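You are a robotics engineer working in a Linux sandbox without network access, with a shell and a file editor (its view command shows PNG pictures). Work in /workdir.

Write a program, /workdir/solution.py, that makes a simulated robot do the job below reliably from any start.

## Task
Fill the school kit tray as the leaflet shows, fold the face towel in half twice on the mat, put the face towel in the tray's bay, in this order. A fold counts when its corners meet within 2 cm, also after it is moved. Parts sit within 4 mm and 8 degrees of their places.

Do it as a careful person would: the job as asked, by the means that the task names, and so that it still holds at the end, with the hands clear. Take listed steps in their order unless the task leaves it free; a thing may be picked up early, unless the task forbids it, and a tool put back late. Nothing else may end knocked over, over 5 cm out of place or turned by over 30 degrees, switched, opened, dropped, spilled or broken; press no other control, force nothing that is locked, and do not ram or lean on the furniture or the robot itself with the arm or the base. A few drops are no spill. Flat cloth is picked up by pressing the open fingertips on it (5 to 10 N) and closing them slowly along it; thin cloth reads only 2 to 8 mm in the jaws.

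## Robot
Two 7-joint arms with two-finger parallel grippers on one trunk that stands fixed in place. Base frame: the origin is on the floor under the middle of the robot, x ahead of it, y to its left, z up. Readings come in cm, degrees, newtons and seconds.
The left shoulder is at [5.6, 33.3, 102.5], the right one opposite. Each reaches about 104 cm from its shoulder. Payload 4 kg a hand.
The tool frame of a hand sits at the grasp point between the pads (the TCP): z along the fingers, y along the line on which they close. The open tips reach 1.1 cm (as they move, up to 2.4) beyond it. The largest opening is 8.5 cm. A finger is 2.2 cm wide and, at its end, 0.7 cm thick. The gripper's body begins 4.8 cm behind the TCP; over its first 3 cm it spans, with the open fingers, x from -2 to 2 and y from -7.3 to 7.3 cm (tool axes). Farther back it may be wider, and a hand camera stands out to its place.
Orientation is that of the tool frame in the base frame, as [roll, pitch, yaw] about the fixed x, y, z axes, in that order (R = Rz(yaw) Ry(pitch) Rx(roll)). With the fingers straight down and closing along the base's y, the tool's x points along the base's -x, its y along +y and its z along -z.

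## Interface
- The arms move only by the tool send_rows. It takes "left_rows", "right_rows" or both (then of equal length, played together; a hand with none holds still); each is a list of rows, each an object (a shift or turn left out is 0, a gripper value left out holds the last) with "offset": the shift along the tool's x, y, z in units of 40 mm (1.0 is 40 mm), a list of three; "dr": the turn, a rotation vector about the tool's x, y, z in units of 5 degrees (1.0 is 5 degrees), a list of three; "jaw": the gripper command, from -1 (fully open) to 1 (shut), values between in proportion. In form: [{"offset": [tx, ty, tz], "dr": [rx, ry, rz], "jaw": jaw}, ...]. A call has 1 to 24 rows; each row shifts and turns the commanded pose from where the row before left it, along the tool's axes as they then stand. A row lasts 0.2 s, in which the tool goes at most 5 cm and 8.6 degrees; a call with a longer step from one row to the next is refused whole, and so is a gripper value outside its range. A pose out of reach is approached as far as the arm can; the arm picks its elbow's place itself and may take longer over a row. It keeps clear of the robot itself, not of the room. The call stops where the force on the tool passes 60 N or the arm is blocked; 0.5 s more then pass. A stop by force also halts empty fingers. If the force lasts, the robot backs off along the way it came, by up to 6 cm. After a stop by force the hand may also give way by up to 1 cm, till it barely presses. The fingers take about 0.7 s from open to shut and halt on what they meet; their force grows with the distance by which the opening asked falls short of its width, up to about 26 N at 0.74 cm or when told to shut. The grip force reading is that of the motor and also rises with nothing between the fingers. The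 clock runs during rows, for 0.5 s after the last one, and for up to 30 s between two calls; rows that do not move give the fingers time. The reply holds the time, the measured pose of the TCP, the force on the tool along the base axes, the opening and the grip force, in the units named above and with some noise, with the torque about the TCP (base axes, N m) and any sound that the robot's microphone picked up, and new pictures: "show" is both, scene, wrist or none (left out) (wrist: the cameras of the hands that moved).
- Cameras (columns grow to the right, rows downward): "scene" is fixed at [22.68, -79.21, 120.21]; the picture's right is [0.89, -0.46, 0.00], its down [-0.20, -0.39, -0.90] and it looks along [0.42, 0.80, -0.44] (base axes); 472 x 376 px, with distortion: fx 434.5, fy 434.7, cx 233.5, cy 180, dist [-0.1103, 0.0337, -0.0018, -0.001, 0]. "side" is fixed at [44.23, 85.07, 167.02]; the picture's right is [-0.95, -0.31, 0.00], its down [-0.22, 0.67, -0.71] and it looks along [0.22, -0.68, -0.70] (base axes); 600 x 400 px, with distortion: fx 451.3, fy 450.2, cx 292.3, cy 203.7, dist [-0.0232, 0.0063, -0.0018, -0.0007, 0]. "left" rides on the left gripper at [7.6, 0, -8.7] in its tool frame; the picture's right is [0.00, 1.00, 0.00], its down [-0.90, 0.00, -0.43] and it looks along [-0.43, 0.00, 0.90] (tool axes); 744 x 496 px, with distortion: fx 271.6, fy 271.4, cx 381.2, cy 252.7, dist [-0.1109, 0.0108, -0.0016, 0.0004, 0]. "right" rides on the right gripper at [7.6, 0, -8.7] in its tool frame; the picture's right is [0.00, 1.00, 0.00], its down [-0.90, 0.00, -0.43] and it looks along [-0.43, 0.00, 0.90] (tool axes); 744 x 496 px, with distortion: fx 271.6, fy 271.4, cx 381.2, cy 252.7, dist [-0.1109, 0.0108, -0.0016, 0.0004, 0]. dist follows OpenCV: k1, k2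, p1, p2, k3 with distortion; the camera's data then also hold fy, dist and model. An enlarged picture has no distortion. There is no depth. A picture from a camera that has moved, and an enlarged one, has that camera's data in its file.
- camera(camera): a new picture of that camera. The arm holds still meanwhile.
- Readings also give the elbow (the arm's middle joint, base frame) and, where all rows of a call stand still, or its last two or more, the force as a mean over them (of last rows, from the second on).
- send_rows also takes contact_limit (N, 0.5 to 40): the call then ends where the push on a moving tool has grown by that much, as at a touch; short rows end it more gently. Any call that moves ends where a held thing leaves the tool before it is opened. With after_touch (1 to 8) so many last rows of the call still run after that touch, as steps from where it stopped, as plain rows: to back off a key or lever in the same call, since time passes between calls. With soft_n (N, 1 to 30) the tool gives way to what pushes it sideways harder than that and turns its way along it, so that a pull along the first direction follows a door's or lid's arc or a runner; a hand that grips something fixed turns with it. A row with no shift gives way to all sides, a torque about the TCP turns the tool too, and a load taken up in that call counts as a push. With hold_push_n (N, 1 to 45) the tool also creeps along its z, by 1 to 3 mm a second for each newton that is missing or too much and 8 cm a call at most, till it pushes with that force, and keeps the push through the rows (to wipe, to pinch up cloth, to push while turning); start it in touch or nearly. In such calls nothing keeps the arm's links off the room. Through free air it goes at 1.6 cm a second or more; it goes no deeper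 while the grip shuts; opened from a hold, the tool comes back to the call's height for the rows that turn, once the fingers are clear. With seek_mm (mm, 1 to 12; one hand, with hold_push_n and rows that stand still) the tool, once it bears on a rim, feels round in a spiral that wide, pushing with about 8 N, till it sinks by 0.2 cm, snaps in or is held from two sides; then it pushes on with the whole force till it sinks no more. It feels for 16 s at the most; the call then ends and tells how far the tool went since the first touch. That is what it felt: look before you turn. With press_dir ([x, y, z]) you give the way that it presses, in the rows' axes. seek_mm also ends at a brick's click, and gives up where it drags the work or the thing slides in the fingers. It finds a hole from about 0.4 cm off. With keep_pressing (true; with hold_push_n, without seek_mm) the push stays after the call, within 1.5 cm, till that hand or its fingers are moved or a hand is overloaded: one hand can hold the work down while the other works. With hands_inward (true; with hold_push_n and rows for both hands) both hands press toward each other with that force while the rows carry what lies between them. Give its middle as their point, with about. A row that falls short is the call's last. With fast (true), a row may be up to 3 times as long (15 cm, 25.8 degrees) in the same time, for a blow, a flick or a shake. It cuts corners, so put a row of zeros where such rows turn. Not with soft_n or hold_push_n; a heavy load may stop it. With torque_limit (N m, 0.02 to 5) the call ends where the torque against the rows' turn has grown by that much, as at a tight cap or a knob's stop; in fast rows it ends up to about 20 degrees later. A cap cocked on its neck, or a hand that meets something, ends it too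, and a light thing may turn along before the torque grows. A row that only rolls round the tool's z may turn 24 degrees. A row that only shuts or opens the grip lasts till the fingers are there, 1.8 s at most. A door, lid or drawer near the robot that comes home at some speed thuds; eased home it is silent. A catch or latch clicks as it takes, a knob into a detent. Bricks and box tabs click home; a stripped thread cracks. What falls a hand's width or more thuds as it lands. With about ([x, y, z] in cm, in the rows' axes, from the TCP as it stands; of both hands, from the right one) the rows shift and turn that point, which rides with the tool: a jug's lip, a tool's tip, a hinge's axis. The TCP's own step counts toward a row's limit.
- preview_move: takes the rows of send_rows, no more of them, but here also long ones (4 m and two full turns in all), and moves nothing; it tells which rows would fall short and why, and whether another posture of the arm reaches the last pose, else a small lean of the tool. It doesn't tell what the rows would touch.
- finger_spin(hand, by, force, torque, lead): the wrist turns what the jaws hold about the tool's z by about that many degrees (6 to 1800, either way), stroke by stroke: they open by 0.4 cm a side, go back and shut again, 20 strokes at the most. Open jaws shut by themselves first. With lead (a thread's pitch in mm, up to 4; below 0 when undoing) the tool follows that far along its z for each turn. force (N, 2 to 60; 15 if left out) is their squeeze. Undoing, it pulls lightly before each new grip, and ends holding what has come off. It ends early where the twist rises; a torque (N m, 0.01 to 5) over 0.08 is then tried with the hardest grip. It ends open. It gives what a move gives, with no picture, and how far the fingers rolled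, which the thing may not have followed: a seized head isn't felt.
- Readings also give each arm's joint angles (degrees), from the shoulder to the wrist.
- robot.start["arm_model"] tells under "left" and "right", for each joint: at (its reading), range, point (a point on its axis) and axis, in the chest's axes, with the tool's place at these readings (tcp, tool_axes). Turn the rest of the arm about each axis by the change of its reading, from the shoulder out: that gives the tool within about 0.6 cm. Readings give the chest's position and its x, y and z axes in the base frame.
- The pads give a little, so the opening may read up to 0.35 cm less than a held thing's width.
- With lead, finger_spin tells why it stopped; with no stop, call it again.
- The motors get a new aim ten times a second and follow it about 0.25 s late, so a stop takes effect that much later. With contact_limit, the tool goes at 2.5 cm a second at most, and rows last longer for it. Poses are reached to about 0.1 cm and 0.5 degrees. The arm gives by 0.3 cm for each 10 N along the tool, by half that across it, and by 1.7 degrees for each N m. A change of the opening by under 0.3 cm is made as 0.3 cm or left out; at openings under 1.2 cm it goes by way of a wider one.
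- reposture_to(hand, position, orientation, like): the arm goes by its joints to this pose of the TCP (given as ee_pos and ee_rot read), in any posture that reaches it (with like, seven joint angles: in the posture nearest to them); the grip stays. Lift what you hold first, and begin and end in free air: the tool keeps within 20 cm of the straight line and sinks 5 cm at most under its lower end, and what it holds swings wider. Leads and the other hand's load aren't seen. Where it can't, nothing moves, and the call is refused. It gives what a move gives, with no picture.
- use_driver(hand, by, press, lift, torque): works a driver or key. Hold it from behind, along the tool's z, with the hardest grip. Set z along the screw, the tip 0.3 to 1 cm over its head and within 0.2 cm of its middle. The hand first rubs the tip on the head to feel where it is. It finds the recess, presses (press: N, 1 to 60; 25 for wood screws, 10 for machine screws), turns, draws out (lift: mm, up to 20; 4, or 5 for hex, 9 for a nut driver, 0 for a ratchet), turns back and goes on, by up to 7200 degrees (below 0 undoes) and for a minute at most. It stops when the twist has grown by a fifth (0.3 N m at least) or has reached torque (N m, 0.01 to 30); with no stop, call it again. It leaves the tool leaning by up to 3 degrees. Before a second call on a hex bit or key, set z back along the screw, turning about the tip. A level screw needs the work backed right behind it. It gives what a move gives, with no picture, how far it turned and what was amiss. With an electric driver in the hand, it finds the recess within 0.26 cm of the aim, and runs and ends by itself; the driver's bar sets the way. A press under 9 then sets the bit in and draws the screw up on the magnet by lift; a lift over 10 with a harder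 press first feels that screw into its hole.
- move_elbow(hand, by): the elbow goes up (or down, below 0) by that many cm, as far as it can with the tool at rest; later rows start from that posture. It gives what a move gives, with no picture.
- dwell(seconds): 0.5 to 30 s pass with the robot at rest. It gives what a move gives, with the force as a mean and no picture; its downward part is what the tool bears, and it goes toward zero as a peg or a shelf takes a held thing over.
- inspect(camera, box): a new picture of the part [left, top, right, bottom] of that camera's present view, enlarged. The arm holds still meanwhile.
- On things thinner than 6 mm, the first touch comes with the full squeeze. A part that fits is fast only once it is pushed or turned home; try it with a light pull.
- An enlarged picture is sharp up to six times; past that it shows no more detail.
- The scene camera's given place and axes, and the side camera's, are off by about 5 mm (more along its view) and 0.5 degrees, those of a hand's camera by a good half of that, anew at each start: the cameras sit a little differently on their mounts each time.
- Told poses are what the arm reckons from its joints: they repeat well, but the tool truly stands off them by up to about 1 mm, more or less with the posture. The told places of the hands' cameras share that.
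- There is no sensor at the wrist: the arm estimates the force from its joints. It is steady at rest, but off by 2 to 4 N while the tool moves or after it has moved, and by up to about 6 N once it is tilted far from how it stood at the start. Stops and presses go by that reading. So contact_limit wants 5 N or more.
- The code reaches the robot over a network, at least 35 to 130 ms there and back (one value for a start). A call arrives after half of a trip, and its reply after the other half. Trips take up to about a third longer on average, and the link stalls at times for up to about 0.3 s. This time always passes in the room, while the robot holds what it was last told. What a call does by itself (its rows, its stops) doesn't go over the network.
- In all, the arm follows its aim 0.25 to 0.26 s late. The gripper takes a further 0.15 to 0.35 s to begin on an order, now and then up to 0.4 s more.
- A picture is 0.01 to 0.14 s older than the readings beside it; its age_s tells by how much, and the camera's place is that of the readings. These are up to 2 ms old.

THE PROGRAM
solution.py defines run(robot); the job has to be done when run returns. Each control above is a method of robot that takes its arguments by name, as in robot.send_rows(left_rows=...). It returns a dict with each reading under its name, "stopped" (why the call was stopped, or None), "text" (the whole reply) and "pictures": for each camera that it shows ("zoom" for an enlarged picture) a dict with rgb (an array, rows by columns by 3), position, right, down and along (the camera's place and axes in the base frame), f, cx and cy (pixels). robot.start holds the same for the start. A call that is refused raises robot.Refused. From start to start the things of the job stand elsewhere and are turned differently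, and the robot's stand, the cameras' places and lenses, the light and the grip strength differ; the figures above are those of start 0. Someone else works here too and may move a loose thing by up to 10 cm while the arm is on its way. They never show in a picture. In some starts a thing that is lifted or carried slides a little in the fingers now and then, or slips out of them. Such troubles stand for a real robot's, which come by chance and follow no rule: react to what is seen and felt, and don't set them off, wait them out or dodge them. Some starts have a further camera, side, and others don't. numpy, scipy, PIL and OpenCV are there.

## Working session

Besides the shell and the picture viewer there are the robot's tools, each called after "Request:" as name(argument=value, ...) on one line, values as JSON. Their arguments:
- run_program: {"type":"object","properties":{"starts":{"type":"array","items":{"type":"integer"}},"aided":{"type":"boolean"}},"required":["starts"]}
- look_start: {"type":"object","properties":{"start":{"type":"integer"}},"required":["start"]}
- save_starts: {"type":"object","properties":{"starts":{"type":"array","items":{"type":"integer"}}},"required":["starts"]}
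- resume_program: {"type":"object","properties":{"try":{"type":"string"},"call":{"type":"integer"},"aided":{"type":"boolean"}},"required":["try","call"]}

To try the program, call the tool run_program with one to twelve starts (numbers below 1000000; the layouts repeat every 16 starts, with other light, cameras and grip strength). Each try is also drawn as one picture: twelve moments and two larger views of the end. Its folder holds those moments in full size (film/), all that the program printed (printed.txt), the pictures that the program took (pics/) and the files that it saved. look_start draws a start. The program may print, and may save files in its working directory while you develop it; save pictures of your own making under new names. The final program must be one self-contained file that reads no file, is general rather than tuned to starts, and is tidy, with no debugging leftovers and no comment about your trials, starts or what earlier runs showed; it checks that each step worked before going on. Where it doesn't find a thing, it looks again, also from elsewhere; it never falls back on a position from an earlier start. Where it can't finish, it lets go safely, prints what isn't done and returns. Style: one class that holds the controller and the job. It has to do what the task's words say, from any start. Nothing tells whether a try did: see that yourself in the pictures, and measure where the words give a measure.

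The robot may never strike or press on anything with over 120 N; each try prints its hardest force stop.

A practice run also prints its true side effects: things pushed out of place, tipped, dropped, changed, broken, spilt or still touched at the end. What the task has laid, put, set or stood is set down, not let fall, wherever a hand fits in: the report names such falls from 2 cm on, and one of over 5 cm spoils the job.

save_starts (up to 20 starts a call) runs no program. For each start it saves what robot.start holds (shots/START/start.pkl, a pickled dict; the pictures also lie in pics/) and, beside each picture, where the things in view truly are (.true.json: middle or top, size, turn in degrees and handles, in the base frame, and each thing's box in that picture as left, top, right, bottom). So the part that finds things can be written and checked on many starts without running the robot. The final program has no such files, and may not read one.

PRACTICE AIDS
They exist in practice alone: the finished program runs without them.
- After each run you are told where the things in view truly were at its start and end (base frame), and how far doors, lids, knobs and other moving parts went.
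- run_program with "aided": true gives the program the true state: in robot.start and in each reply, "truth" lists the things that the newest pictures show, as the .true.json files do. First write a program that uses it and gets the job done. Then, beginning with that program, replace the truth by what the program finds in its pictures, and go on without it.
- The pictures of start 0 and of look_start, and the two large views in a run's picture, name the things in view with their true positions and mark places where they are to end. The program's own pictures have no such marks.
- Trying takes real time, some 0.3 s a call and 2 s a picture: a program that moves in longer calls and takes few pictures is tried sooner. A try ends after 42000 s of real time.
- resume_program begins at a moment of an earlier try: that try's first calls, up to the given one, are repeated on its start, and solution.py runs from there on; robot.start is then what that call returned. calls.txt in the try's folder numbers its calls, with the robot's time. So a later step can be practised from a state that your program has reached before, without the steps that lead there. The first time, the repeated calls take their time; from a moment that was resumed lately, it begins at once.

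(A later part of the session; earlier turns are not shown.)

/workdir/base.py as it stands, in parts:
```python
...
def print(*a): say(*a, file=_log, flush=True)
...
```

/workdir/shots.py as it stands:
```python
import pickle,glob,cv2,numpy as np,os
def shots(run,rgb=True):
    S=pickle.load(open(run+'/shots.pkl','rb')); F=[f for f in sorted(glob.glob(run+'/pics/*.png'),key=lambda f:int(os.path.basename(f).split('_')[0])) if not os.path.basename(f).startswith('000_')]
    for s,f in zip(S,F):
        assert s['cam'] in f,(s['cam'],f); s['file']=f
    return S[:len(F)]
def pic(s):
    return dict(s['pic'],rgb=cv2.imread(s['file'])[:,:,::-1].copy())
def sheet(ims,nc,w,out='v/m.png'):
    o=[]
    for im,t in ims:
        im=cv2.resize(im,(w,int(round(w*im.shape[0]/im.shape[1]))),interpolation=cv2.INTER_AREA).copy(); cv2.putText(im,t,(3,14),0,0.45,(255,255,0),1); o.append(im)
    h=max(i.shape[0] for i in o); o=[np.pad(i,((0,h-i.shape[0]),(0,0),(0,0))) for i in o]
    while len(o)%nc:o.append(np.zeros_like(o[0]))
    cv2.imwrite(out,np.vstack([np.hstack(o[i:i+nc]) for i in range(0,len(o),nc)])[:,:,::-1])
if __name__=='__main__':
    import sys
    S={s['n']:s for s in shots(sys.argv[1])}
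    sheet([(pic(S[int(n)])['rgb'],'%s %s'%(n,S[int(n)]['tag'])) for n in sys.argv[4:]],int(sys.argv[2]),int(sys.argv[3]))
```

Request:
run_program(starts=[247,263,279,295,242,258,274,290,249,265,281,297], aided=true)

```text
start 247: the program ran to its end; ended at 121 s after 73 calls; force stops 0; side effects: none; picture: runs/053_start247/film.png
truly, at the start (base frame, cm): crayon box middle [37.3, 51.1, 77.7], turned 96.0 degrees; yellow squared notebook middle [45.6, 67.7, 80.6], turned -8.0 degrees; eraser middle [30.1, 75.1, 75.8], turned -47.0 degrees; pencil tube middle [32.7, 61.6, 78.0], turned -121.0 degrees; glue stick middle [24.0, 54.2, 77.2], turned -35.0 degrees; highlighter middle [25.8, 71.3, 77.5], turned -47.0 degrees; face towel middle [58.3, 41.8, 73.3], its own corners [[36.3, 39.0, 73.3], [60.3, 20.6, 73.4], [79.2, 44.4, 73.3], [55.2, 62.7, 73.6]], 100% lying open; mat top [57.4, 43.9, 73.0], turned -45.0 degrees; tray's bay top [75.4, 17.4, 73.4], turned -45.0 degrees; notebook stand middle [45.6, 67.7, 74.6], turned -8.0 degrees
truly, at the end (base frame, cm): crayon box middle [37.3, 51.1, 77.7], turned 96.0 degrees; yellow squared notebook middle [45.6, 67.7, 80.6], turned -8.0 degrees; eraser middle [30.1, 75.1, 75.8], turned -47.0 degrees; pencil tube middle [32.7, 61.6, 78.0], turned -121.0 degrees; glue stick middle [24.0, 54.2, 77.2], turned -35.0 degrees; highlighter middle [25.8, 71.3, 77.5], turned -47.0 degrees; face towel middle [64.9, 42.9, 74.3], its own corners [[63.4, 52.6, 75.1], [63.5, 52.9, 74.5], [63.5, 52.9, 73.9], [63.5, 53.0, 73.4]], 26% lying open; mat top [57.4, 43.9, 73.0], turned -45.0 degrees; tray's bay top [75.4, 17.4, 73.4], turned -45.0 degrees; kit tray middle [78.9, 20.9, 74.7], turned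 -45.0 degrees; leaflet middle [78.9, 60.8, 86.3], turned -46.0 degrees; notebook stand middle [45.6, 67.7, 74.6], turned -8.0 degrees

start 263: the program ran to its end; ended at 115 s after 73 calls; force stops 0; side effects: none; picture: runs/053_start263/film.png
truly, at the start (base frame, cm): crayon box middle [37.3, 51.1, 77.7], turned 96.0 degrees; yellow squared notebook middle [45.6, 67.7, 80.6], turned -8.0 degrees; eraser middle [30.1, 75.1, 75.8], turned -47.0 degrees; pencil tube middle [32.7, 61.6, 78.0], turned -121.0 degrees; glue stick middle [24.0, 54.2, 77.2], turned -35.0 degrees; highlighter middle [25.8, 71.3, 77.5], turned -47.0 degrees; face towel middle [58.3, 41.8, 73.3], its own corners [[36.3, 39.0, 73.3], [60.3, 20.6, 73.4], [79.2, 44.4, 73.3], [55.2, 62.7, 73.6]], 100% lying open; mat top [57.4, 43.9, 73.0], turned -45.0 degrees; tray's bay top [75.4, 17.4, 73.4], turned -45.0 degrees; notebook stand middle [45.6, 67.7, 74.6], turned -8.0 degrees
truly, at the end (base frame, cm): crayon box middle [37.3, 51.1, 77.7], turned 96.0 degrees; yellow squared notebook middle [45.6, 67.7, 80.6], turned -8.0 degrees; eraser middle [30.1, 75.1, 75.8], turned -47.0 degrees; pencil tube middle [32.7, 61.6, 78.0], turned -121.0 degrees; glue stick middle [24.0, 54.2, 77.2], turned -35.0 degrees; highlighter middle [25.8, 71.3, 77.5], turned -47.0 degrees; face towel middle [65.1, 43.0, 74.3], its own corners [[64.4, 52.3, 75.1], [64.8, 53.2, 74.4], [63.8, 53.1, 73.9], [63.6, 53.4, 73.3]], 27% lying open; mat top [57.4, 43.9, 73.0], turned -45.0 degrees; tray's bay top [75.4, 17.4, 73.4], turned -45.0 degrees; kit tray middle [78.9, 20.9, 74.7], turned -45.0 degrees; leaflet middle [78.9, 60.8, 86.3], turned -46.0 degrees; notebook stand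 middle [45.6, 67.7, 74.6], turned -8.0 degrees

start 279: the program ran to its end; ended at 116 s after 72 calls; force stops 0; side effects: none; picture: runs/053_start279/film.png
truly, at the start (base frame, cm): crayon box middle [37.3, 51.1, 77.7], turned 96.0 degrees; yellow squared notebook middle [45.6, 67.7, 80.6], turned -8.0 degrees; eraser middle [30.1, 75.1, 75.8], turned -47.0 degrees; pencil tube middle [32.7, 61.6, 78.0], turned -121.0 degrees; glue stick middle [24.0, 54.2, 77.2], turned -35.0 degrees; highlighter middle [25.8, 71.3, 77.5], turned -47.0 degrees; face towel middle [58.2, 41.9, 73.3], its own corners [[36.3, 39.0, 73.3], [60.3, 20.6, 73.4], [79.2, 44.4, 73.3], [55.2, 62.7, 73.6]], 100% lying open; mat top [57.3, 43.9, 73.0], turned -45.0 degrees; tray's bay top [75.4, 17.4, 73.4], turned -45.0 degrees; notebook stand middle [45.6, 67.7, 74.6], turned -8.0 degrees
truly, at the end (base frame, cm): crayon box middle [37.3, 51.1, 77.7], turned 96.0 degrees; yellow squared notebook middle [45.6, 67.7, 80.6], turned -8.0 degrees; eraser middle [30.1, 75.1, 75.8], turned -47.0 degrees; pencil tube middle [32.7, 61.6, 78.0], turned -121.0 degrees; glue stick middle [24.0, 54.2, 77.2], turned -35.0 degrees; highlighter middle [25.8, 71.3, 77.5], turned -47.0 degrees; face towel middle [64.7, 43.4, 74.3], its own corners [[63.1, 53.2, 75.5], [63.5, 53.7, 74.4], [62.8, 53.3, 73.8], [63.2, 53.3, 73.3]], 27% lying open; mat top [57.3, 43.9, 73.0], turned -45.0 degrees; tray's bay top [75.4, 17.4, 73.4], turned -45.0 degrees; kit tray middle [78.9, 20.9, 74.7], turned -45.0 degrees; leaflet middle [78.9, 60.8, 86.3], turned -46.0 degrees; notebook stand middle [45.6, 67.7, 74.6], turned -8.0 degrees

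start 295: the program ran to its end; ended at 117 s after 72 calls; force stops 0; side effects: none; picture: runs/053_start295/film.png
truly, at the start (base frame, cm): crayon box middle [37.3, 51.1, 77.7], turned 96.0 degrees; yellow squared notebook middle [45.6, 67.7, 80.6], turned -8.0 degrees; eraser middle [30.1, 75.1, 75.8], turned -47.0 degrees; pencil tube middle [32.7, 61.6, 78.0], turned -121.0 degrees; glue stick middle [24.0, 54.2, 77.2], turned -35.0 degrees; highlighter middle [25.8, 71.3, 77.5], turned -47.0 degrees; face towel middle [58.3, 41.8, 73.3], its own corners [[36.3, 39.0, 73.3], [60.3, 20.6, 73.4], [79.2, 44.4, 73.3], [55.2, 62.7, 73.6]], 100% lying open; mat top [57.4, 43.9, 73.0], turned -45.0 degrees; tray's bay top [75.4, 17.4, 73.4], turned -45.0 degrees; notebook stand middle [45.6, 67.7, 74.6], turned -8.0 degrees
truly, at the end (base frame, cm): crayon box middle [37.3, 51.1, 77.7], turned 96.0 degrees; yellow squared notebook middle [45.6, 67.7, 80.6], turned -8.0 degrees; eraser middle [30.1, 75.1, 75.8], turned -47.0 degrees; pencil tube middle [32.7, 61.6, 78.0], turned -121.0 degrees; glue stick middle [24.0, 54.2, 77.2], turned -35.0 degrees; highlighter middle [25.8, 71.3, 77.5], turned -47.0 degrees; face towel middle [64.7, 43.1, 74.3], its own corners [[63.4, 53.3, 75.4], [63.5, 53.2, 74.6], [63.0, 53.0, 73.9], [63.1, 53.1, 73.3]], 27% lying open; mat top [57.4, 43.9, 73.0], turned -45.0 degrees; tray's bay top [75.4, 17.4, 73.4], turned -45.0 degrees; kit tray middle [78.9, 20.9, 74.7], turned -45.0 degrees; leaflet middle [78.9, 60.8, 86.3], turned -46.0 degrees; notebook stand middle [45.6, 67.7, 74.6], turned -8.0 degrees

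start 242: the program ran to its end; ended at 122 s after 72 calls; force stops 0; side effects: none; picture: runs/053_start242/film.png
truly, at the start (base frame, cm): crayon box middle [32.7, 72.0, 77.7], turned 179.0 degrees; yellow squared notebook middle [51.5, 68.9, 80.6], turned -42.0 degrees; eraser middle [28.1, 68.3, 75.8], turned -66.0 degrees; pencil tube middle [36.0, 51.7, 78.0], turned -53.0 degrees; glue stick middle [25.9, 58.4, 77.2], turned -82.0 degrees; highlighter middle [30.2, 62.4, 77.5], turned -19.0 degrees; face towel middle [55.1, 44.1, 73.3], its own corners [[32.9, 43.3, 73.3], [55.1, 22.8, 73.4], [76.1, 44.7, 73.3], [53.8, 64.8, 74.0]], 100% lying open; mat top [57.4, 43.9, 73.0], turned -45.0 degrees; tray's bay top [75.4, 17.4, 73.4], turned -45.0 degrees; notebook stand middle [51.5, 68.9, 74.6], turned -42.0 degrees; leaflet middle [81.2, 61.7, 86.3], turned -39.0 degrees
truly, at the end (base frame, cm): crayon box middle [32.7, 72.0, 77.7], turned 179.0 degrees; yellow squared notebook middle [51.5, 68.9, 80.6], turned -42.0 degrees; eraser middle [28.1, 68.3, 75.8], turned -66.0 degrees; pencil tube middle [36.0, 51.7, 78.0], turned -53.0 degrees; glue stick middle [25.9, 58.4, 77.2], turned -82.0 degrees; highlighter middle [30.2, 62.4, 77.5], turned -19.0 degrees; face towel middle [64.7, 42.9, 74.3], its own corners [[64.4, 53.3, 75.3], [64.3, 53.2, 74.5], [63.7, 52.8, 73.8], [63.9, 52.7, 73.3]], 26% lying open; mat top [57.4, 43.9, 73.0], turned -45.0 degrees; tray's bay top [75.4, 17.4, 73.4], turned -45.0 degrees; kit tray middle [78.9, 20.9, 74.7], turned -45.0 degrees; leaflet middle [81.2, 61.7, 86.3], turned -39.0 degrees; notebook stand middle [51.5, 68.9, 74.6], turned -42.0 degrees

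start 258: the program ran to its end; ended at 121 s after 72 calls; force stops 0; side effects: none; picture: runs/053_start258/film.png
truly, at the start (base frame, cm): crayon box middle [32.7, 72.0, 77.7], turned 179.0 degrees; yellow squared notebook middle [51.5, 68.9, 80.6], turned -42.0 degrees; eraser middle [28.1, 68.3, 75.8], turned -66.0 degrees; pencil tube middle [36.0, 51.7, 78.0], turned -53.0 degrees; glue stick middle [25.9, 58.4, 77.2], turned -82.0 degrees; highlighter middle [30.2, 62.4, 77.5], turned -19.0 degrees; face towel middle [55.1, 44.1, 73.3], its own corners [[32.9, 43.3, 73.3], [55.1, 22.8, 73.4], [76.1, 44.7, 73.3], [53.8, 64.8, 74.0]], 100% lying open; mat top [57.4, 43.9, 73.0], turned -45.0 degrees; tray's bay top [75.4, 17.4, 73.4], turned -45.0 degrees; notebook stand middle [51.5, 68.9, 74.6], turned -42.0 degrees
truly, at the end (base frame, cm): crayon box middle [32.7, 72.0, 77.7], turned 179.0 degrees; yellow squared notebook middle [51.5, 68.9, 80.6], turned -42.0 degrees; eraser middle [28.1, 68.3, 75.8], turned -66.0 degrees; pencil tube middle [36.0, 51.7, 78.0], turned -53.0 degrees; glue stick middle [25.9, 58.4, 77.2], turned -82.0 degrees; highlighter middle [30.2, 62.4, 77.5], turned -19.0 degrees; face towel middle [65.0, 43.2, 74.2], its own corners [[64.2, 52.2, 75.3], [65.5, 53.1, 74.8], [64.8, 53.4, 74.0], [64.4, 53.5, 73.4]], 28% lying open; mat top [57.4, 43.9, 73.0], turned -45.0 degrees; tray's bay top [75.4, 17.4, 73.4], turned -45.0 degrees; kit tray middle [78.9, 20.9, 74.7], turned -45.0 degrees; leaflet middle [81.2, 61.7, 86.3], turned -39.0 degrees; notebook stand middle [51.5, 68.9, 74.6], turned -42.0 degrees

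start 274: the program ran to its end; ended at 116 s after 72 calls; force stops 0; side effects: none; picture: runs/053_start274/film.png
truly, at the start (base frame, cm): crayon box middle [32.7, 72.0, 77.7], turned 179.0 degrees; yellow squared notebook middle [51.5, 68.9, 80.6], turned -42.0 degrees; eraser middle [28.1, 68.3, 75.8], turned -66.0 degrees; pencil tube middle [36.0, 51.7, 78.0], turned -53.0 degrees; glue stick middle [25.9, 58.4, 77.2], turned -82.0 degrees; highlighter middle [30.2, 62.4, 77.5], turned -19.0 degrees; face towel middle [55.1, 44.1, 73.3], its own corners [[32.9, 43.3, 73.3], [55.1, 22.8, 73.4], [76.1, 44.7, 73.3], [53.8, 64.8, 74.0]], 100% lying open; mat top [57.4, 43.9, 73.0], turned -45.0 degrees; tray's bay top [75.4, 17.4, 73.4], turned -45.0 degrees; notebook stand middle [51.5, 68.9, 74.6], turned -42.0 degrees
truly, at the end (base frame, cm): crayon box middle [32.7, 72.0, 77.7], turned 179.0 degrees; yellow squared notebook middle [51.5, 68.9, 80.6], turned -42.0 degrees; eraser middle [28.1, 68.3, 75.8], turned -66.0 degrees; pencil tube middle [36.0, 51.7, 78.0], turned -53.0 degrees; glue stick middle [25.9, 58.4, 77.2], turned -82.0 degrees; highlighter middle [30.2, 62.4, 77.5], turned -19.0 degrees; face towel middle [64.4, 43.2, 74.3], its own corners [[63.6, 53.3, 75.0], [64.2, 53.5, 74.6], [63.4, 53.3, 73.9], [63.7, 53.0, 73.3]], 27% lying open; mat top [57.4, 43.9, 73.0], turned -45.0 degrees; tray's bay top [75.4, 17.4, 73.4], turned -45.0 degrees; kit tray middle [78.9, 20.9, 74.7], turned -45.0 degrees; notebook stand middle [51.5, 68.9, 74.6], turned -42.0 degrees; leaflet middle [81.2, 61.7, 86.3], turned -39.0 degrees

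start 290: the program ran to its end; ended at 178 s after 112 calls; force stops 0; side effects: none; picture: runs/053_start290/film.png
truly, at the start (base frame, cm): crayon box middle [32.7, 72.0, 77.7], turned 179.0 degrees; yellow squared notebook middle [51.5, 68.9, 80.6], turned -42.0 degrees; eraser middle [28.1, 68.3, 75.8], turned -66.0 degrees; pencil tube middle [36.0, 51.7, 78.0], turned -53.0 degrees; glue stick middle [25.9, 58.4, 77.2], turned -82.0 degrees; highlighter middle [30.2, 62.4, 77.5], turned -19.0 degrees; face towel middle [55.1, 44.1, 73.3], its own corners [[32.9, 43.3, 73.3], [55.1, 22.8, 73.4], [76.1, 44.7, 73.3], [53.8, 64.8, 74.0]], 100% lying open; mat top [57.4, 43.9, 73.0], turned -45.0 degrees; tray's bay top [75.4, 17.4, 73.4], turned -45.0 degrees; notebook stand middle [51.5, 68.9, 74.6], turned -42.0 degrees
truly, at the end (base frame, cm): crayon box middle [32.7, 72.0, 77.7], turned 179.0 degrees; yellow squared notebook middle [51.5, 68.9, 80.6], turned -42.0 degrees; eraser middle [28.1, 68.3, 75.8], turned -66.0 degrees; pencil tube middle [36.0, 51.7, 78.0], turned -53.0 degrees; glue stick middle [25.9, 58.4, 77.2], turned -82.0 degrees; highlighter middle [30.2, 62.4, 77.5], turned -19.0 degrees; face towel middle [61.4, 40.2, 74.4], its own corners [[60.4, 48.4, 75.8], [63.4, 51.0, 73.7], [61.1, 50.2, 74.1], [61.2, 50.3, 73.5]], 28% lying open; mat top [57.4, 43.9, 73.0], turned -45.0 degrees; tray's bay top [75.4, 17.4, 73.4], turned -45.0 degrees; kit tray middle [78.9, 20.9, 74.7], turned -45.0 degrees
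[towel: not all layers of the towel are in the fingers] [towel: not all layers of the towel are in the fingers]

start 249: the program ran to its end; ended at 109 s after 73 calls; force stops 0; side effects: none; picture: runs/053_start249/film.png
truly, at the start (base frame, cm): crayon box middle [29.1, 71.6, 77.7], turned -64.0 degrees; yellow squared notebook middle [47.2, 74.9, 80.6], turned -84.0 degrees; eraser middle [25.5, 65.9, 75.8], turned -77.0 degrees; pencil tube middle [42.6, 63.5, 78.0], turned 87.0 degrees; glue stick middle [34.9, 58.6, 77.2], turned -74.0 degrees; highlighter middle [22.2, 62.5, 77.5], turned -50.0 degrees; face towel middle [60.6, 45.9, 73.3], its own corners [[38.5, 44.1, 73.3], [61.5, 24.6, 73.4], [81.6, 47.3, 73.3], [58.6, 66.9, 73.6]], 100% lying open; mat top [57.4, 43.9, 73.0], turned -45.0 degrees; tray's bay top [75.4, 17.4, 73.4], turned -45.0 degrees
truly, at the end (base frame, cm): crayon box middle [29.1, 71.6, 77.7], turned -64.0 degrees; yellow squared notebook middle [47.2, 74.9, 80.6], turned -84.0 degrees; eraser middle [25.5, 65.9, 75.8], turned -77.0 degrees; pencil tube middle [42.6, 63.5, 78.0], turned 87.0 degrees; glue stick middle [34.9, 58.6, 77.2], turned -74.0 degrees; highlighter middle [22.2, 62.5, 77.5], turned -50.0 degrees; face towel middle [65.9, 44.6, 74.3], its own corners [[65.4, 54.7, 75.5], [65.2, 54.8, 74.5], [64.9, 54.7, 73.9], [64.9, 54.7, 73.3]], 27% lying open; mat top [57.4, 43.9, 73.0], turned -45.0 degrees; tray's bay top [75.4, 17.4, 73.4], turned -45.0 degrees; kit tray middle [78.9, 20.9, 74.7], turned -45.0 degrees; leaflet middle [83.9, 60.9, 86.3], turned -47.0 degrees

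start 265: the program ran to its end; ended at 120 s after 73 calls; force stops 0; side effects: none; picture: runs/053_start265/film.png
truly, at the start (base frame, cm): crayon box middle [29.1, 71.6, 77.7], turned -64.0 degrees; yellow squared notebook middle [47.2, 74.9, 80.6], turned -84.0 degrees; eraser middle [25.5, 65.9, 75.8], turned -77.0 degrees; pencil tube middle [42.6, 63.5, 78.0], turned 87.0 degrees; glue stick middle [34.9, 58.6, 77.2], turned -74.0 degrees; highlighter middle [22.2, 62.5, 77.5], turned -50.0 degrees; face towel middle [60.6, 45.9, 73.3], its own corners [[38.5, 44.1, 73.3], [61.5, 24.6, 73.4], [81.6, 47.3, 73.3], [58.6, 66.9, 73.6]], 100% lying open; mat top [57.4, 43.9, 73.0], turned -45.0 degrees; tray's bay top [75.4, 17.4, 73.4], turned -45.0 degrees; notebook stand middle [47.2, 74.9, 74.6], turned -84.0 degrees
truly, at the end (base frame, cm): crayon box middle [29.1, 71.6, 77.7], turned -64.0 degrees; yellow squared notebook middle [47.2, 74.9, 80.6], turned -84.0 degrees; eraser middle [25.5, 65.9, 75.8], turned -77.0 degrees; pencil tube middle [42.6, 63.5, 78.0], turned 87.0 degrees; glue stick middle [34.9, 58.6, 77.2], turned -74.0 degrees; highlighter middle [22.2, 62.5, 77.5], turned -50.0 degrees; face towel middle [66.2, 44.6, 74.3], its own corners [[65.5, 54.9, 75.4], [65.1, 55.0, 74.4], [64.7, 54.5, 73.8], [65.2, 54.1, 73.3]], 26% lying open; mat top [57.4, 43.9, 73.0], turned -45.0 degrees; tray's bay top [75.4, 17.4, 73.4], turned -45.0 degrees; kit tray middle [78.9, 20.9, 74.7], turned -45.0 degrees; leaflet middle [83.9, 60.9, 86.3], turned -47.0 degrees

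start 281: the program ran to its end; ended at 122 s after 72 calls; force stops 0; side effects: none; picture: runs/053_start281/film.png
truly, at the start (base frame, cm): crayon box middle [29.1, 71.6, 77.7], turned -64.0 degrees; yellow squared notebook middle [47.2, 74.9, 80.6], turned -84.0 degrees; eraser middle [25.5, 65.9, 75.8], turned -77.0 degrees; pencil tube middle [42.6, 63.5, 78.0], turned 87.0 degrees; glue stick middle [34.9, 58.6, 77.2], turned -74.0 degrees; highlighter middle [22.2, 62.5, 77.5], turned -50.0 degrees; face towel middle [60.6, 45.9, 73.3], its own corners [[38.5, 44.1, 73.3], [61.5, 24.6, 73.4], [81.6, 47.3, 73.3], [58.6, 66.9, 73.6]], 100% lying open; mat top [57.4, 43.9, 73.0], turned -45.0 degrees; tray's bay top [75.4, 17.4, 73.4], turned -45.0 degrees; notebook stand middle [47.2, 74.9, 74.6], turned -84.0 degrees
truly, at the end (base frame, cm): crayon box middle [29.1, 71.6, 77.7], turned -64.0 degrees; yellow squared notebook middle [47.2, 74.9, 80.6], turned -84.0 degrees; eraser middle [25.5, 65.9, 75.8], turned -77.0 degrees; pencil tube middle [42.6, 63.5, 78.0], turned 87.0 degrees; glue stick middle [34.9, 58.6, 77.2], turned -74.0 degrees; highlighter middle [22.2, 62.5, 77.5], turned -50.0 degrees; face towel middle [66.0, 44.2, 74.4], its own corners [[65.3, 53.8, 75.4], [65.3, 54.2, 74.6], [64.6, 54.2, 73.9], [64.7, 54.3, 73.4]], 26% lying open; mat top [57.4, 43.9, 73.0], turned -45.0 degrees; tray's bay top [75.4, 17.4, 73.4], turned -45.0 degrees; kit tray middle [78.9, 20.9, 74.7], turned -45.0 degrees; leaflet middle [83.9, 60.9, 86.3], turned -47.0 degrees

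start 297: the program ran to its end; ended at 114 s after 72 calls; force stops 0; side effects: none; picture: runs/053_start297/film.png
truly, at the start (base frame, cm): crayon box middle [29.1, 71.6, 77.7], turned -64.0 degrees; yellow squared notebook middle [47.2, 74.9, 80.6], turned -84.0 degrees; eraser middle [25.5, 65.9, 75.8], turned -77.0 degrees; pencil tube middle [42.6, 63.5, 78.0], turned 87.0 degrees; glue stick middle [34.9, 58.6, 77.2], turned -74.0 degrees; highlighter middle [22.2, 62.5, 77.5], turned -50.0 degrees; face towel middle [60.6, 45.9, 73.3], its own corners [[38.5, 44.1, 73.3], [61.5, 24.6, 73.4], [81.6, 47.3, 73.3], [58.6, 66.9, 73.6]], 100% lying open; mat top [57.4, 43.9, 73.0], turned -45.0 degrees; tray's bay top [75.4, 17.4, 73.4], turned -45.0 degrees; notebook stand middle [47.2, 74.9, 74.6], turned -84.0 degrees
truly, at the end (base frame, cm): crayon box middle [29.1, 71.6, 77.7], turned -64.0 degrees; yellow squared notebook middle [47.2, 74.9, 80.6], turned -84.0 degrees; eraser middle [25.5, 65.9, 75.8], turned -77.0 degrees; pencil tube middle [42.6, 63.5, 78.0], turned 87.0 degrees; glue stick middle [34.9, 58.6, 77.2], turned -74.0 degrees; highlighter middle [22.2, 62.5, 77.5], turned -50.0 degrees; face towel middle [66.2, 44.3, 74.3], its own corners [[65.7, 54.5, 75.1], [66.0, 54.6, 74.6], [65.5, 54.4, 73.9], [65.6, 54.5, 73.3]], 27% lying open; mat top [57.4, 43.9, 73.0], turned -45.0 degrees; tray's bay top [75.4, 17.4, 73.4], turned -45.0 degrees; kit tray middle [78.9, 20.9, 74.7], turned -45.0 degrees; leaflet middle [83.9, 60.9, 86.3], turned -47.0 degrees
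```

```bash
cd /workdir && cat ts9.py && python ts9.py 053; python ts4.py 053; grep -n "LAYERS\|PINCH\|TROUBLE\|TOWEL" runs/053_start290/log.txt
```

```text
from ts import *
import pickle
for d in dirs(sys.argv[1:]):
    try: L=open(d+'/log.txt').read().split('\n')
    except FileNotFoundError: continue
    T=[(m[1],np.array(ast.literal_eval(m[2])),i) for i,l in enumerate(L) for m in [re.match(r'TOWEL (\S+) (\[\[.*\]\])',l)] if m]
    rows=[re.match(r'(\d+) t\d+ send (\d+) (\w) \[(.*?)\] F \[(.*?)\] w (\S+) (\S+)',l) for l in L]
    S=pickle.load(open(d+'/shots.pkl','rb'))
    for i in [i for i,l in enumerate(L) if l.startswith('PINCH') and ',' not in l]:
        C1=[t for t in T if t[0]=='seen1.0' and t[2]<i][-1][1]; Cp=[t for t in T if t[0]=='pinched2' and t[2]>i][0][1]
        pre=[r for r in rows[:i] if r][-2:]; post=[r for r in rows[i:] if r][:2]
        p0=np.array(pre[0][4].split(),float); p=np.array(pre[1][4].split(),float); o=np.argsort(np.linalg.norm(C1[:,:2]-p[:2],axis=1))
        c1,c2=sorted(o[:2],key=lambda j:-C1[j,2]); far=C1[o[2:]].mean(0)
        ex=u((far-C1[[c1,c2]].mean(0))[:2]); ey=np.array([-ex[1],ex[0]]); ey*=np.sign(ey@(C1[c2,:2]-p[:2])); R=np.c_[ex,ey]
        s=[x for x in S if x['n']==int(pre[1][1])+1][0]; Z=s['poses'][{'L':'left','R':'right'}[pre[1][3]]][1][:,2]
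        w=[float(r[6]) for r in post if float(r[6])<2]
        print(d[5:8],'%3s'%d.split('start')[1],'h%+d'%np.sign(np.linalg.det(R)),pre[1][3],'c1 %.1f c2 %.1f'%((p0-C1[c1])[:2]@ex,(p0-C1[c2])[:2]@ex),'drift',(p-p0)[:2]@R,'z%.2f'%(p[2]-73),'tilt/lean',np.degrees(np.arcsin(Z[:2]@R)),'moved c1',np.r_[(Cp[c1]-C1[c1])[:2]@R,Cp[c1,2]-73],'c2',np.r_[(Cp[c2]-C1[c2])[:2]@R,Cp[c2,2]-73],'far %.1f'%((Cp[o[2:]].mean(0)-far)[:2]@ex),'z1 %.1f'%(C1[c1,2]-73),'w',pre[1][6],pre[1][7],*w[-1:],'LOST' if min(w+[float(pre[1][6])])<.5 else '')
053 242 h+1 L c1 0.3 c2 2.0 drift [ 0.1 -0.1] z2.96 tilt/lean [ 5.2  9.8] moved c1 [-1.0 -0.8  3.3] c2 [-1.0 -1.3  1.6] far -1.9 z1 1.8 w 0.65 20.1 0.65 
053 247 h+1 L c1 0.1 c2 2.0 drift [ 0.1 -0.0] z3.00 tilt/lean [ 5.4 10.0] moved c1 [-1.9 -0.8  1.5] c2 [-1.4 -1.9  0.4] far -1.8 z1 1.8 w 0.65 17.9 0.43 LOST
053 249 h+1 L c1 0.2 c2 2.1 drift [ 0.2 -0.2] z2.93 tilt/lean [ 5.3  9.4] moved c1 [-1.1 -0.6  3.0] c2 [-1.0 -1.8  0.6] far -1.7 z1 1.8 w 0.75 11.8 0.72 
053 258 h+1 L c1 -0.2 c2 1.9 drift [ 0.2 -0.1] z2.94 tilt/lean [ 5.4  9.7] moved c1 [-1.9 -0.8  1.6] c2 [-0.6 -1.2  0.5] far -1.6 z1 1.8 w 0.68 16.3 0.44 LOST
053 263 h+1 L c1 -0.1 c2 1.9 drift [ 0.2 -0.2] z2.97 tilt/lean [ 5.7  9.6] moved c1 [-0.3 -0.6  3.4] c2 [ 1.2 -1.2  1.1] far -1.7 z1 1.8 w 0.64 15.4 0.45 LOST
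053 265 h+1 L c1 0.3 c2 2.1 drift [ 0.1 -0.1] z3.00 tilt/lean [ 5.5 10.1] moved c1 [-0.9 -0.4  3.2] c2 [-0.9 -1.3  1.2] far -1.8 z1 1.8 w 0.65 20.3 0.65 
053 274 h+1 L c1 0.2 c2 2.0 drift [ 0.1 -0.1] z3.03 tilt/lean [ 5.2  9.7] moved c1 [-0.9 -1.3  4.0] c2 [-0.8 -1.4  2.0] far -1.8 z1 1.8 w 0.82 13.6 0.75 
053 279 h+1 L c1 0.1 c2 2.0 drift [ 0.2 -0.1] z2.94 tilt/lean [ 5.5  9.1] moved c1 [-0.8 -0.6  3.5] c2 [-1.0 -1.8  1.2] far -1.9 z1 1.8 w 0.61 27.0 0.61 
053 281 h+1 L c1 -0.0 c2 1.9 drift [ 0.2 -0.1] z2.95 tilt/lean [ 5.5  9.5] moved c1 [-1.4 -1.2  3.0] c2 [-1.5 -2.1  0.3] far -1.9 z1 1.8 w 0.6 33.9 0.6 
053 290 h+1 L c1 -0.3 c2 1.7 drift [ 0.1 -0.2] z2.96 tilt/lean [ 5.1  9.5] moved c1 [-1.4 -0.4  2.0] c2 [-0.1 -0.6  0.3] far -1.0 z1 1.8 w 0.68 12.7 0.36 LOST
053 290 h+1 L c1 0.5 c2 1.2 drift [ 0.2 -0.0] z2.94 tilt/lean [ 8.8  9.4] moved c1 [-0.9 -0.5  3.3] c2 [ 1.5  0.1  0.3] far -1.8 z1 1.6 w 0.48 40.5 0.48 LOST
053 290 h+1 L c1 2.0 c2 1.2 drift [ 0.2 -0.2] z2.93 tilt/lean [ 3.5  9.6] moved c1 [-0.8 -2.6  3.1] c2 [ 0.4 -0.4  0.3] far -1.1 z1 1.5 w 0.68 12.3 0.44 LOST
053 295 h+1 L c1 0.4 c2 2.1 drift [ 0.1 -0.2] z3.01 tilt/lean [ 5.3  9.6] moved c1 [-0.9 -0.6  3.0] c2 [-0.9 -1.6  1.3] far -1.9 z1 1.8 w 0.72 12.7 0.68 
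053 297 h+1 L c1 0.0 c2 1.9 drift [ 0.1 -0.2] z3.00 tilt/lean [ 5.2  9.5] moved c1 [-1.1 -1.4  3.8] c2 [-0.7 -1.3  1.9] far -1.8 z1 1.8 w 0.76 25.0 0.71 
053 242 L2  f1 [-0.0 -0.1][ 1.7 -0.1] n1 | f2 [-0.1  0.2][ 0.6  0.0][ 0.8  0.0] 0.9 | [-0.1  0.2][ 0.6  0.0][ 0.8  0.0] 0.9 w 0.65 0.65
053 247 L7  f1 [-0.2 -0.3][ 1.9 -0.3] n1 | f2 [-0.1 -0.1][-0.1 -0.1][-0.4 -0.2] 0.4 | [-0.1 -0.1][-0.1 -0.1][-0.4 -0.2] 0.4 w 0.65 0.43
053 249 L9  f1 [ 0.1 -0.2][ 1.8  0.0] n1 | f2 [ 0.0  0.0][ 0.3 -0.2][ 0.3 -0.4] 0.5 | [ 0.0  0.0][ 0.3 -0.2][ 0.3 -0.4] 0.5 w 0.75 0.72
053 258 L2  f1 [ 0.0 -0.5][ 2.1 -0.3] n1 | f2 [ 0.2 -0.4][ 0.5 -1.1][-1.1 -0.7] 1.6 | [ 0.2 -0.4][ 0.5 -1.1][-1.1 -0.7] 1.6 w 0.68 0.44
053 263 L7  f1 [-0.1 -0.3][ 2.0 -0.2] n1 | f2 [-0.1 -0.3][ 0.6 -1.1][-0.4 -1.3] 1.4 | [-0.1 -0.3][ 0.6 -1.1][-0.4 -1.3] 1.4 w 0.64 0.45
053 265 L9  f1 [-0.2  0.5][ 1.8  0.0] n1 | f2 [-0.0  0.6][ 0.6  0.6][ 0.8  0.3] 0.9 | [-0.0  0.6][ 0.6  0.6][ 0.8  0.3] 0.9 w 0.65 0.65
053 274 L2  f1 [ 0.1  0.2][ 1.8  0.1] n1 | f2 [ 0.0  0.4][ 0.7 -0.1][ 0.2  0.3] 0.8 | [ 0.0  0.4][ 0.7 -0.1][ 0.2  0.3] 0.8 w 0.82 0.75
053 279 L7  f1 [-0.3  0.0][ 1.9  0.1] n1 | f2 [-0.2  0.3][ 0.5 -0.0][-0.1  0.0] 0.8 | [-0.2  0.3][ 0.5 -0.0][-0.1  0.0] 0.8 w 0.61 0.61
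053 281 L9  f1 [-0.1  0.0][ 1.9 -0.1] n1 | f2 [-0.1  0.0][ 0.3 -0.5][-0.0 -0.8] 0.8 | [-0.1  0.0][ 0.3 -0.5][-0.0 -0.8] 0.8 w 0.6 0.6
053 290 L2  f1 [-0.1 -0.1][-0.8  0.3] n3 | f2 [-0.1  0.0][ 2.0 -1.1][-1.9 -0.8] 4.0 | [-0.1  0.0][ 2.0 -1.1][-1.9 -0.8] 4.0 w 0.68 0.36 0.48 0.68 0.44
053 295 L7  f1 [-0.1 -0.2][ 1.7 -0.2] n1 | f2 [-0.1  0.0][ 0.3 -0.3][ 0.3 -0.1] 0.5 | [-0.1  0.0][ 0.3 -0.3][ 0.3 -0.1] 0.5 w 0.72 0.68
053 297 L9  f1 [-0.2 -0.1][ 1.8  0.0] n1 | f2 [-0.1  0.0][ 0.3 -0.2][ 0.1 -0.1] 0.5 | [-0.1  0.0][ 0.3 -0.2][ 0.1 -0.1] 0.5 w 0.76 0.71
hand 1 12 median [-0.1  0.0  0.5 -0.2  0.0 -0.1 -0.1  0.0  0.5 -0.2  0.0 -0.1] sd [ 0.1  0.3  0.5  0.5  0.7  0.5  0.1  0.3  0.5  0.5  0.7  0.5]
54:TOWEL seen0.5 [[32.9, 43.3, 73.3], [55.1, 22.8, 73.4], [76.1, 44.7, 73.3], [53.8, 64.8, 74.0]] 74.0 1.0 spread 43.2
73:LAYERS 0.36 0.88
74:PINCH [0.36, 0.88]
76:TOWEL pinched1 [[34.3, 42.5, 73.3], [54.4, 24.4, 73.5], [75.0, 45.9, 73.2], [55.4, 64.2, 73.5]] 75.0 0.98 spread 40.8
81:LAYERS 0.36 0.41
86:LAYERS 0.36 0.41
96:TOWEL down2 [[45.0, 32.6, 73.3], [48.6, 31.4, 74.8], [67.9, 52.7, 74.4], [65.3, 54.8, 73.6]] 76.7 0.5 spread 30.5
114:TOWEL seen1.0 [[45.0, 32.3, 73.3], [46.2, 33.9, 74.8], [65.3, 54.7, 74.7], [65.3, 54.8, 73.5]] 75.2 0.51 spread 30.3
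128:LAYERS 0.68
129:PINCH [0.68]
131:TOWEL pinched2 [[45.4, 31.8, 73.3], [45.6, 32.6, 75.0], [64.7, 53.9, 74.7], [64.6, 54.0, 73.5]] 75.9 0.49 spread 29.4
134:LAYERS 0.36
156:TROUBLE not all layers of the towel are in the fingers
160:TOWEL down1 [[44.1, 29.6, 73.3], [44.2, 31.3, 75.8], [63.6, 52.7, 74.7], [63.5, 52.8, 73.5]] 76.3 0.5 spread 30.2
169:TOWEL seen1.0 [[43.8, 30.1, 73.3], [43.7, 31.1, 74.6], [63.6, 52.7, 74.7], [63.5, 52.8, 73.5]] 75.3 0.51 spread 30.1
183:LAYERS 0.48
184:PINCH [0.48]
186:TOWEL pinched2 [[44.7, 31.3, 73.3], [43.5, 30.1, 76.3], [62.3, 51.4, 74.7], [62.3, 51.5, 73.5]] 76.3 0.48 spread 28.5
207:TROUBLE not all layers of the towel are in the fingers
211:TOWEL down1 [[44.7, 31.3, 73.3], [43.5, 30.1, 76.3], [62.3, 51.4, 74.7], [62.3, 51.5, 73.5]] 76.3 0.48 spread 28.5
220:TOWEL seen1.0 [[43.5, 30.0, 73.3], [42.7, 29.6, 74.5], [62.3, 51.4, 74.7], [62.3, 51.5, 73.5]] 75.3 0.52 spread 29.4
234:LAYERS 0.68
235:PINCH [0.68]
237:TOWEL pinched2 [[44.1, 30.0, 73.3], [44.1, 27.3, 76.1], [61.6, 50.5, 74.7], [61.5, 50.7, 73.5]] 76.5 0.48 spread 29.2
240:LAYERS 0.44
243:LAYERS 0.44
250:TOWEL down1 [[58.4, 45.0, 77.6], [59.0, 44.5, 78.9], [61.2, 50.1, 74.7], [61.2, 50.3, 73.5]] 79.4 0.27 spread 6.2
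259:TOWEL seen1.8 [[60.4, 48.4, 75.8], [63.4, 51.0, 73.7], [61.1, 50.2, 74.1], [61.2, 50.3, 73.5]] 78.5 0.28 spread 4.0
```

```bash
cd /workdir && python ts9.py 052 051; python ts4.py 052; cat ts4.py; cat tg.py
```

```text
052 320 h-1 R c1 -0.2 c2 1.9 drift [ 0.2  0.2] z3.14 tilt/lean [ 5.0 10.7] moved c1 [-0.9 -0.4  2.5] c2 [-0.9 -1.2  0.3] far -1.2 z1 1.2 w 0.8 33.0 0.64 
052 321 h-1 R c1 0.1 c2 1.9 drift [-0.0  0.1] z3.02 tilt/lean [ 5.1 10.2] moved c1 [-1.3 -0.5  2.8] c2 [-1.2 -1.2  0.5] far -1.5 z1 1.4 w 0.72 16.6 0.68 
052 322 h+1 L c1 -0.1 c2 1.8 drift [ 0.2 -0.1] z2.98 tilt/lean [ 5.7 -10.1] moved c1 [-1.5 -1.1  2.1] c2 [-1.0 -2.5  0.3] far -1.6 z1 1.8 w 0.8 10.6 0.68 
052 323 h-1 R c1 0.2 c2 2.0 drift [-0.0  0.2] z2.96 tilt/lean [ 5.3 10.1] moved c1 [-1.8 -0.7  2.1] c2 [-1.2 -1.2  0.5] far -1.6 z1 0.7 w 0.77 19.0 0.67 
052 324 h-1 R c1 0.0 c2 1.8 drift [ 0.2  0.1] z2.92 tilt/lean [ 5.6  9.7] moved c1 [-1.4 -0.7  2.6] c2 [-1.2 -1.3  0.5] far -1.5 z1 1.4 w 0.83 14.2 0.72 
052 325 h-1 L c1 0.1 c2 1.9 drift [-0.1  0.2] z2.92 tilt/lean [ 4.9 10.5] moved c1 [-1.2 -0.7  2.6] c2 [-1.2 -1.3  0.4] far -1.5 z1 1.2 w 0.8 16.5 0.73 
052 326 h+1 L c1 0.1 c2 2.0 drift [ 0.3 -0.1] z2.86 tilt/lean [ 5.8 -10.3] moved c1 [-1.7 -1.1  2.7] c2 [-1.6 -1.6  0.3] far -1.8 z1 1.7 w 0.96 42.0 0.92 
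052 327 h+1 L c1 0.0 c2 1.9 drift [ 0.2 -0.1] z3.08 tilt/lean [ 5.3 -9.9] moved c1 [-1.6 -0.7  2.7] c2 [-0.6 -1.7  0.3] far -1.9 z1 1.8 w 0.43 20.2 0.43 LOST
052 327 h+1 L c1 0.1 c2 1.6 drift [ 0.1 -0.1] z2.93 tilt/lean [ 8.1 -10.3] moved c1 [-1.0 -0.6  2.8] c2 [-0.8 -0.2  1.8] far -1.0 z1 1.7 w 0.79 12.7 0.53 
052 328 h-1 R c1 -0.3 c2 2.0 drift [ 0.1  0.3] z3.08 tilt/lean [ 4.7 10.8] moved c1 [-1.1 -0.3  2.5] c2 [-1.1 -1.1  0.3] far -1.4 z1 1.2 w 0.91 21.4 0.72 
052 329 h+1 L c1 -0.1 c2 1.9 drift [ 0.3 -0.1] z2.98 tilt/lean [ 5.4 -10.1] moved c1 [-1.6 -0.9  3.0] c2 [-1.8 -1.8  0.3] far -2.0 z1 1.8 w 0.71 12.8 0.48 LOST
052 329 h+1 L c1 0.4 c2 1.6 drift [ 0.1 -0.1] z2.91 tilt/lean [ 8.2 -10.5] moved c1 [-1.0 -1.0  3.7] c2 [-1.8 -2.4  0.3] far -1.8 z1 1.7 w 0.65 10.7 0.41 LOST
052 329 h+1 L c1 1.7 c2 2.5 drift [ 0.2 -0.1] z2.98 tilt/lean [ 3.6 -10.2] moved c1 [-1.5 -1.5  1.3] c2 [-1.3 -1.9  0.1] far -1.2 z1 1.7 w 0.99 25.9 0.88 
052 330 h-1 R c1 0.1 c2 2.0 drift [ 0.0  0.3] z2.92 tilt/lean [ 5.3 10.5] moved c1 [-1.2 -0.6  2.7] c2 [-1.0 -1.1  0.7] far -1.3 z1 1.2 w 0.8 15.3 0.72 
052 331 h-1 R c1 -0.3 c2 1.8 drift [ 0.2  0.2] z3.00 tilt/lean [ 5.4 10.4] moved c1 [-1.6 -0.6  2.5] c2 [-1.0 -1.2  0.4] far -1.4 z1 1.2 w 0.72 24.4 0.65 
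052 320 L0  f1 [ 0.3  0.1][ 2.1 -0.1] n1 | f2 [ 0.3  0.3][-1.0  0.2][-0.8  0.4] 1.3 | 1.1 | [ 0.6 -0.3][-0.8 -0.7][-0.8 -0.5] 1.5 w 0.8 0.64 0.64 0.96
052 321 L1  f1 [ 0.0 -0.2][ 1.8 -0.1] n1 | f2 [-0.0  0.1][-0.0  0.2][-0.4  0.3] 0.5 | 0.8 | [ 0.2 -0.2][ 0.3 -0.7][-0.5 -0.4] 0.9 w 0.72 0.68 0.68 1.01
052 322 L2  f1 [-0.0 -0.3][ 1.9 -0.4] n1 | f2 [-0.0 -0.1][-0.4 -0.6][-0.8 -1.2] 1.5 | 1.3 | [ 0.4  0.9][-0.5  0.5][-1.0  0.5] 1.4 w 0.8 0.68 0.68 1.05
052 323 L3  f1 [ 0.1  0.1][ 1.8  0.5] n1 | f2 [ 0.1  0.3][ 0.0  0.2][-0.9 -0.1] 1.1 | 0.9 | [ 0.2  0.2][ 0.1 -0.7][-1.0 -0.8] 1.6 w 0.77 0.67 0.67 0.93
052 324 L4  f1 [ 0.0 -0.2][ 1.8  0.3] n1 | f2 [ 0.0  0.0][-0.4  0.2][-0.9  0.2] 0.9 | 0.7 | [ 0.2  0.0][-0.2 -0.2][-1.1 -0.1] 1.3 w 0.83 0.76 0.72 1.01
052 325 L5  f1 [ 0.1 -0.4][ 1.8 -0.3] n1 | f2 [ 0.1 -0.2][-0.4  0.0][-0.6  0.5] 1.0 | 1.2 | [ 0.3 -0.5][-0.1 -0.6][-0.7 -0.0] 1.1 w 0.8 0.73 0.73 1.05
052 326 L6  f1 [-0.1 -0.0][ 1.8 -0.1] n1 | f2 [-0.1  0.1][-0.4  0.1][ 0.0  0.0] 0.4 | 0.8 | [-0.1 -0.1][-0.6 -0.2][-0.9 -0.1] 0.9 w 0.96 0.92 0.92 0.92
052 327 L7  f1 [-0.1 -0.4][ 1.4  0.3] n2 | f2 [-0.0 -0.4][-0.1 -0.4][-0.3 -0.5] 0.6 | 0.4 | [ 0.2 -0.6][-0.3 -1.0][-0.9 -0.7] 1.1 w 0.43 0.79 0.6 0.53 1.08
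052 328 L8  f1 [ 0.2  0.0][ 2.3 -0.1] n1 | f2 [ 0.2  0.2][-1.3  0.3][-0.8  0.4] 1.4 | 1.3 | [ 0.4 -0.2][-1.2 -0.4][-1.0 -0.2] 1.6 w 0.91 0.72 0.72 0.99
052 329 L9  f1 [-0.1  0.2][ 0.8 -0.1] n3 | f2 [-0.1  0.4][ 0.6  0.4][-0.5  1.3] 1.5 | 1.8 | [-0.1 -0.1][ 0.1 -0.6][-1.2  0.8] 1.9 w 0.71 0.48 0.48 0.65 0.41 0.99 0.88 0.88 0.95
052 330 L10 f1 [ 0.3  0.2][ 1.9 -0.1] n1 | f2 [ 0.3  0.3][-0.3  0.0][-0.7  0.4] 1.0 | 0.7 | [ 0.4 -0.0][-0.2 -0.7][-0.7 -0.3] 1.1 w 0.8 0.72 0.72 0.96
052 331 L11 f1 [ 0.4  0.1][ 2.1  0.3] n1 | f2 [ 0.3  0.2][ 0.1  0.3][-0.3  0.2] 0.6 | 0.8 | [ 0.6 -0.2][ 0.4 -0.9][-0.3 -0.7] 1.0 w 0.72 0.65 0.65 0.96
hand -1 8 median [ 0.2  0.2 -0.3  0.2 -0.7  0.3  0.4 -0.2 -0.1 -0.7 -0.7 -0.4] sd [ 0.1  0.2  0.5  0.1  0.2  0.2  0.2  0.2  0.5  0.2  0.3  0.3]
hand 1 4 median [-0.0 -0.0 -0.2 -0.1 -0.4 -0.3  0.1 -0.1 -0.4 -0.4 -1.0  0.2] sd [ 0.0  0.3  0.4  0.4  0.3  0.9  0.2  0.5  0.3  0.5  0.1  0.6]
from ts import *
# per run: fold 1 offsets, corners after fold 2, after the slide, and at the end (in the folded towel's axes)
rows=[]
for d in dirs(sys.argv[1:]):
    try: L=open(d+'/log.txt').read().split('\n')
    except FileNotFoundError: continue
    T=[(m[1],np.array(ast.literal_eval(m[2])),i) for i,l in enumerate(L) for m in [re.match(r'TOWEL (\S+) (\[\[.*\]\])',l)] if m]
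    last=lambda tag:[t for t in T if t[0]==tag]
    if not last('seen1.8'): continue
    C0=last('seen0.5')[-1][1]; C1=last('seen1.0')[-1][1]; C2=last('seen1.8')[0][1]
    edges=[(i,(i+1)%4) for i in range(4) if np.linalg.norm(C1[i]-C1[(i+1)%4])>20]
    mv=max(edges,key=lambda e:C1[list(e),2].sum()); rest=[k for k in range(4) if k not in mv]; m2=np.linalg.norm(C2-C1,axis=1)
    t0,t1=sorted(mv,key=lambda k:m2[k]); b3,b2=sorted(rest,key=lambda k:m2[k])
    ex=u((C1[b3]-C1[b2])[:2]); ey=np.array([-ex[1],ex[0]]); ey*=np.sign(ey@(C0[b3]-C0[t0])[:2]); R=np.c_[ex,ey]; hand=np.sign(np.linalg.det(R))
    f1=['%s%s'%(c[t0]-c[b3],c[t1]-c[b2]) for t in last('seen1.0') for c in [t[1][:,:2]@R]]; seq=[]
    for _,C,i in last('seen1.8'):
        k=re.search(r'cloth \[\s*(\S+)\s+(\S+).* yaw (\S+)',L[i-1]); mid=np.array([float(k[1]),float(k[2])])
        dg=np.median(C[:,:2],0)-mid; a=np.degrees(np.arctan2(dg[1],dg[0]))-45*hand; y=float(k[3]); a=np.radians(a+((y-a+45)%90-45))
        F=np.array([[np.cos(a),-np.sin(a)*hand],[np.sin(a),np.cos(a)*hand]]); c=(C[[t0,t1,b2,b3],:2]-C[b3,:2])@F
        seq.append(('%s%s%s %.1f'%(*c[:3],spread(C)),c[:3].ravel(),spread(C)))
    P=next((eval(l[2:]) for l in L if l.startswith('P ')),{}); st=int(d.split('start')[1])
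    print(d[5:8],'%3d L%-2d'%(st,st%16),*['%s=%g'%(k,P.get(k,np.nan)) for k in sys.argv[1:] if not k[0].isdigit()],'f1',*f1[-1:],'n%d'%len(f1),'| f2',seq[0][0],'| %.1f |'%seq[-2][2] if len(seq)>2 else '|',seq[-1][0],'w',*[l.split()[-1] for l in L if l.startswith(('CLAMP','LAYERS')) and len(l.split())==2][:-1])
    rows.append((hand,np.r_[seq[0][1],seq[-1][1]]))
for h in (-1,1):
    A=np.array([r for k,r in rows if k==h])
    if len(A): print('hand',h,len(A),'median',np.median(A,0),'sd',A.std(0))
import sys,glob
from shots import *
# tg.py ncols width run starts(comma) tags...
nc,w,run,starts=sys.argv[1:5]; ims=[]
for st in starts.split(','):
    S=shots('runs/%s_start%s'%(run,st))
    for tag in sys.argv[5:]:
        tag,_,k=tag.partition(':')
        m=[s for s in S if s['tag'].replace(' ','_')==tag]
        if m: ims.append((pic(m[int(k or 0)])['rgb'],'%s %s'%(st,tag)))
sheet(ims,int(nc),int(w))
```

```bash
cd /workdir && python tg.py 4 460 053 290,258,274,249 corner:5 pinched2 && cp v/m.png v/m1.png && python - <<'E'
from shots import *
S=shots('runs/053_start290')
print([(i,s['tag'],s['cam']) for i,s in enumerate(S)])
E
```

```text
[(0, '', 'left'), (1, '', 'right'), (2, 'calibrate', 'zoom'), (3, 'calibrate', 'right'), (4, 'calibrate', 'zoom'), (5, 'calibrate', 'left'), (6, 'calibrate', 'zoom'), (7, 'calibrate', 'left'), (8, 'calibrate', 'zoom'), (9, 'see towel', 'left'), (10, 'corner', 'left'), (11, 'corner', 'right'), (12, 'pinched1', 'zoom'), (13, 'corner', 'left'), (14, 'corner', 'right'), (15, 'down2', 'zoom'), (16, 'see towel', 'left'), (17, 'corner', 'left'), (18, 'corner', 'left'), (19, 'pinched2', 'zoom'), (20, 'down1', 'zoom'), (21, 'see towel', 'left'), (22, 'corner', 'left'), (23, 'corner', 'left'), (24, 'pinched2', 'zoom'), (25, 'down1', 'zoom'), (26,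 'see towel', 'left'), (27, 'corner', 'left'), (28, 'corner', 'left'), (29, 'pinched2', 'zoom'), (30, 'pinched2', 'left'), (31, 'corner', 'left'), (32, 'down1', 'zoom'), (33, 'see towel', 'left')]
```

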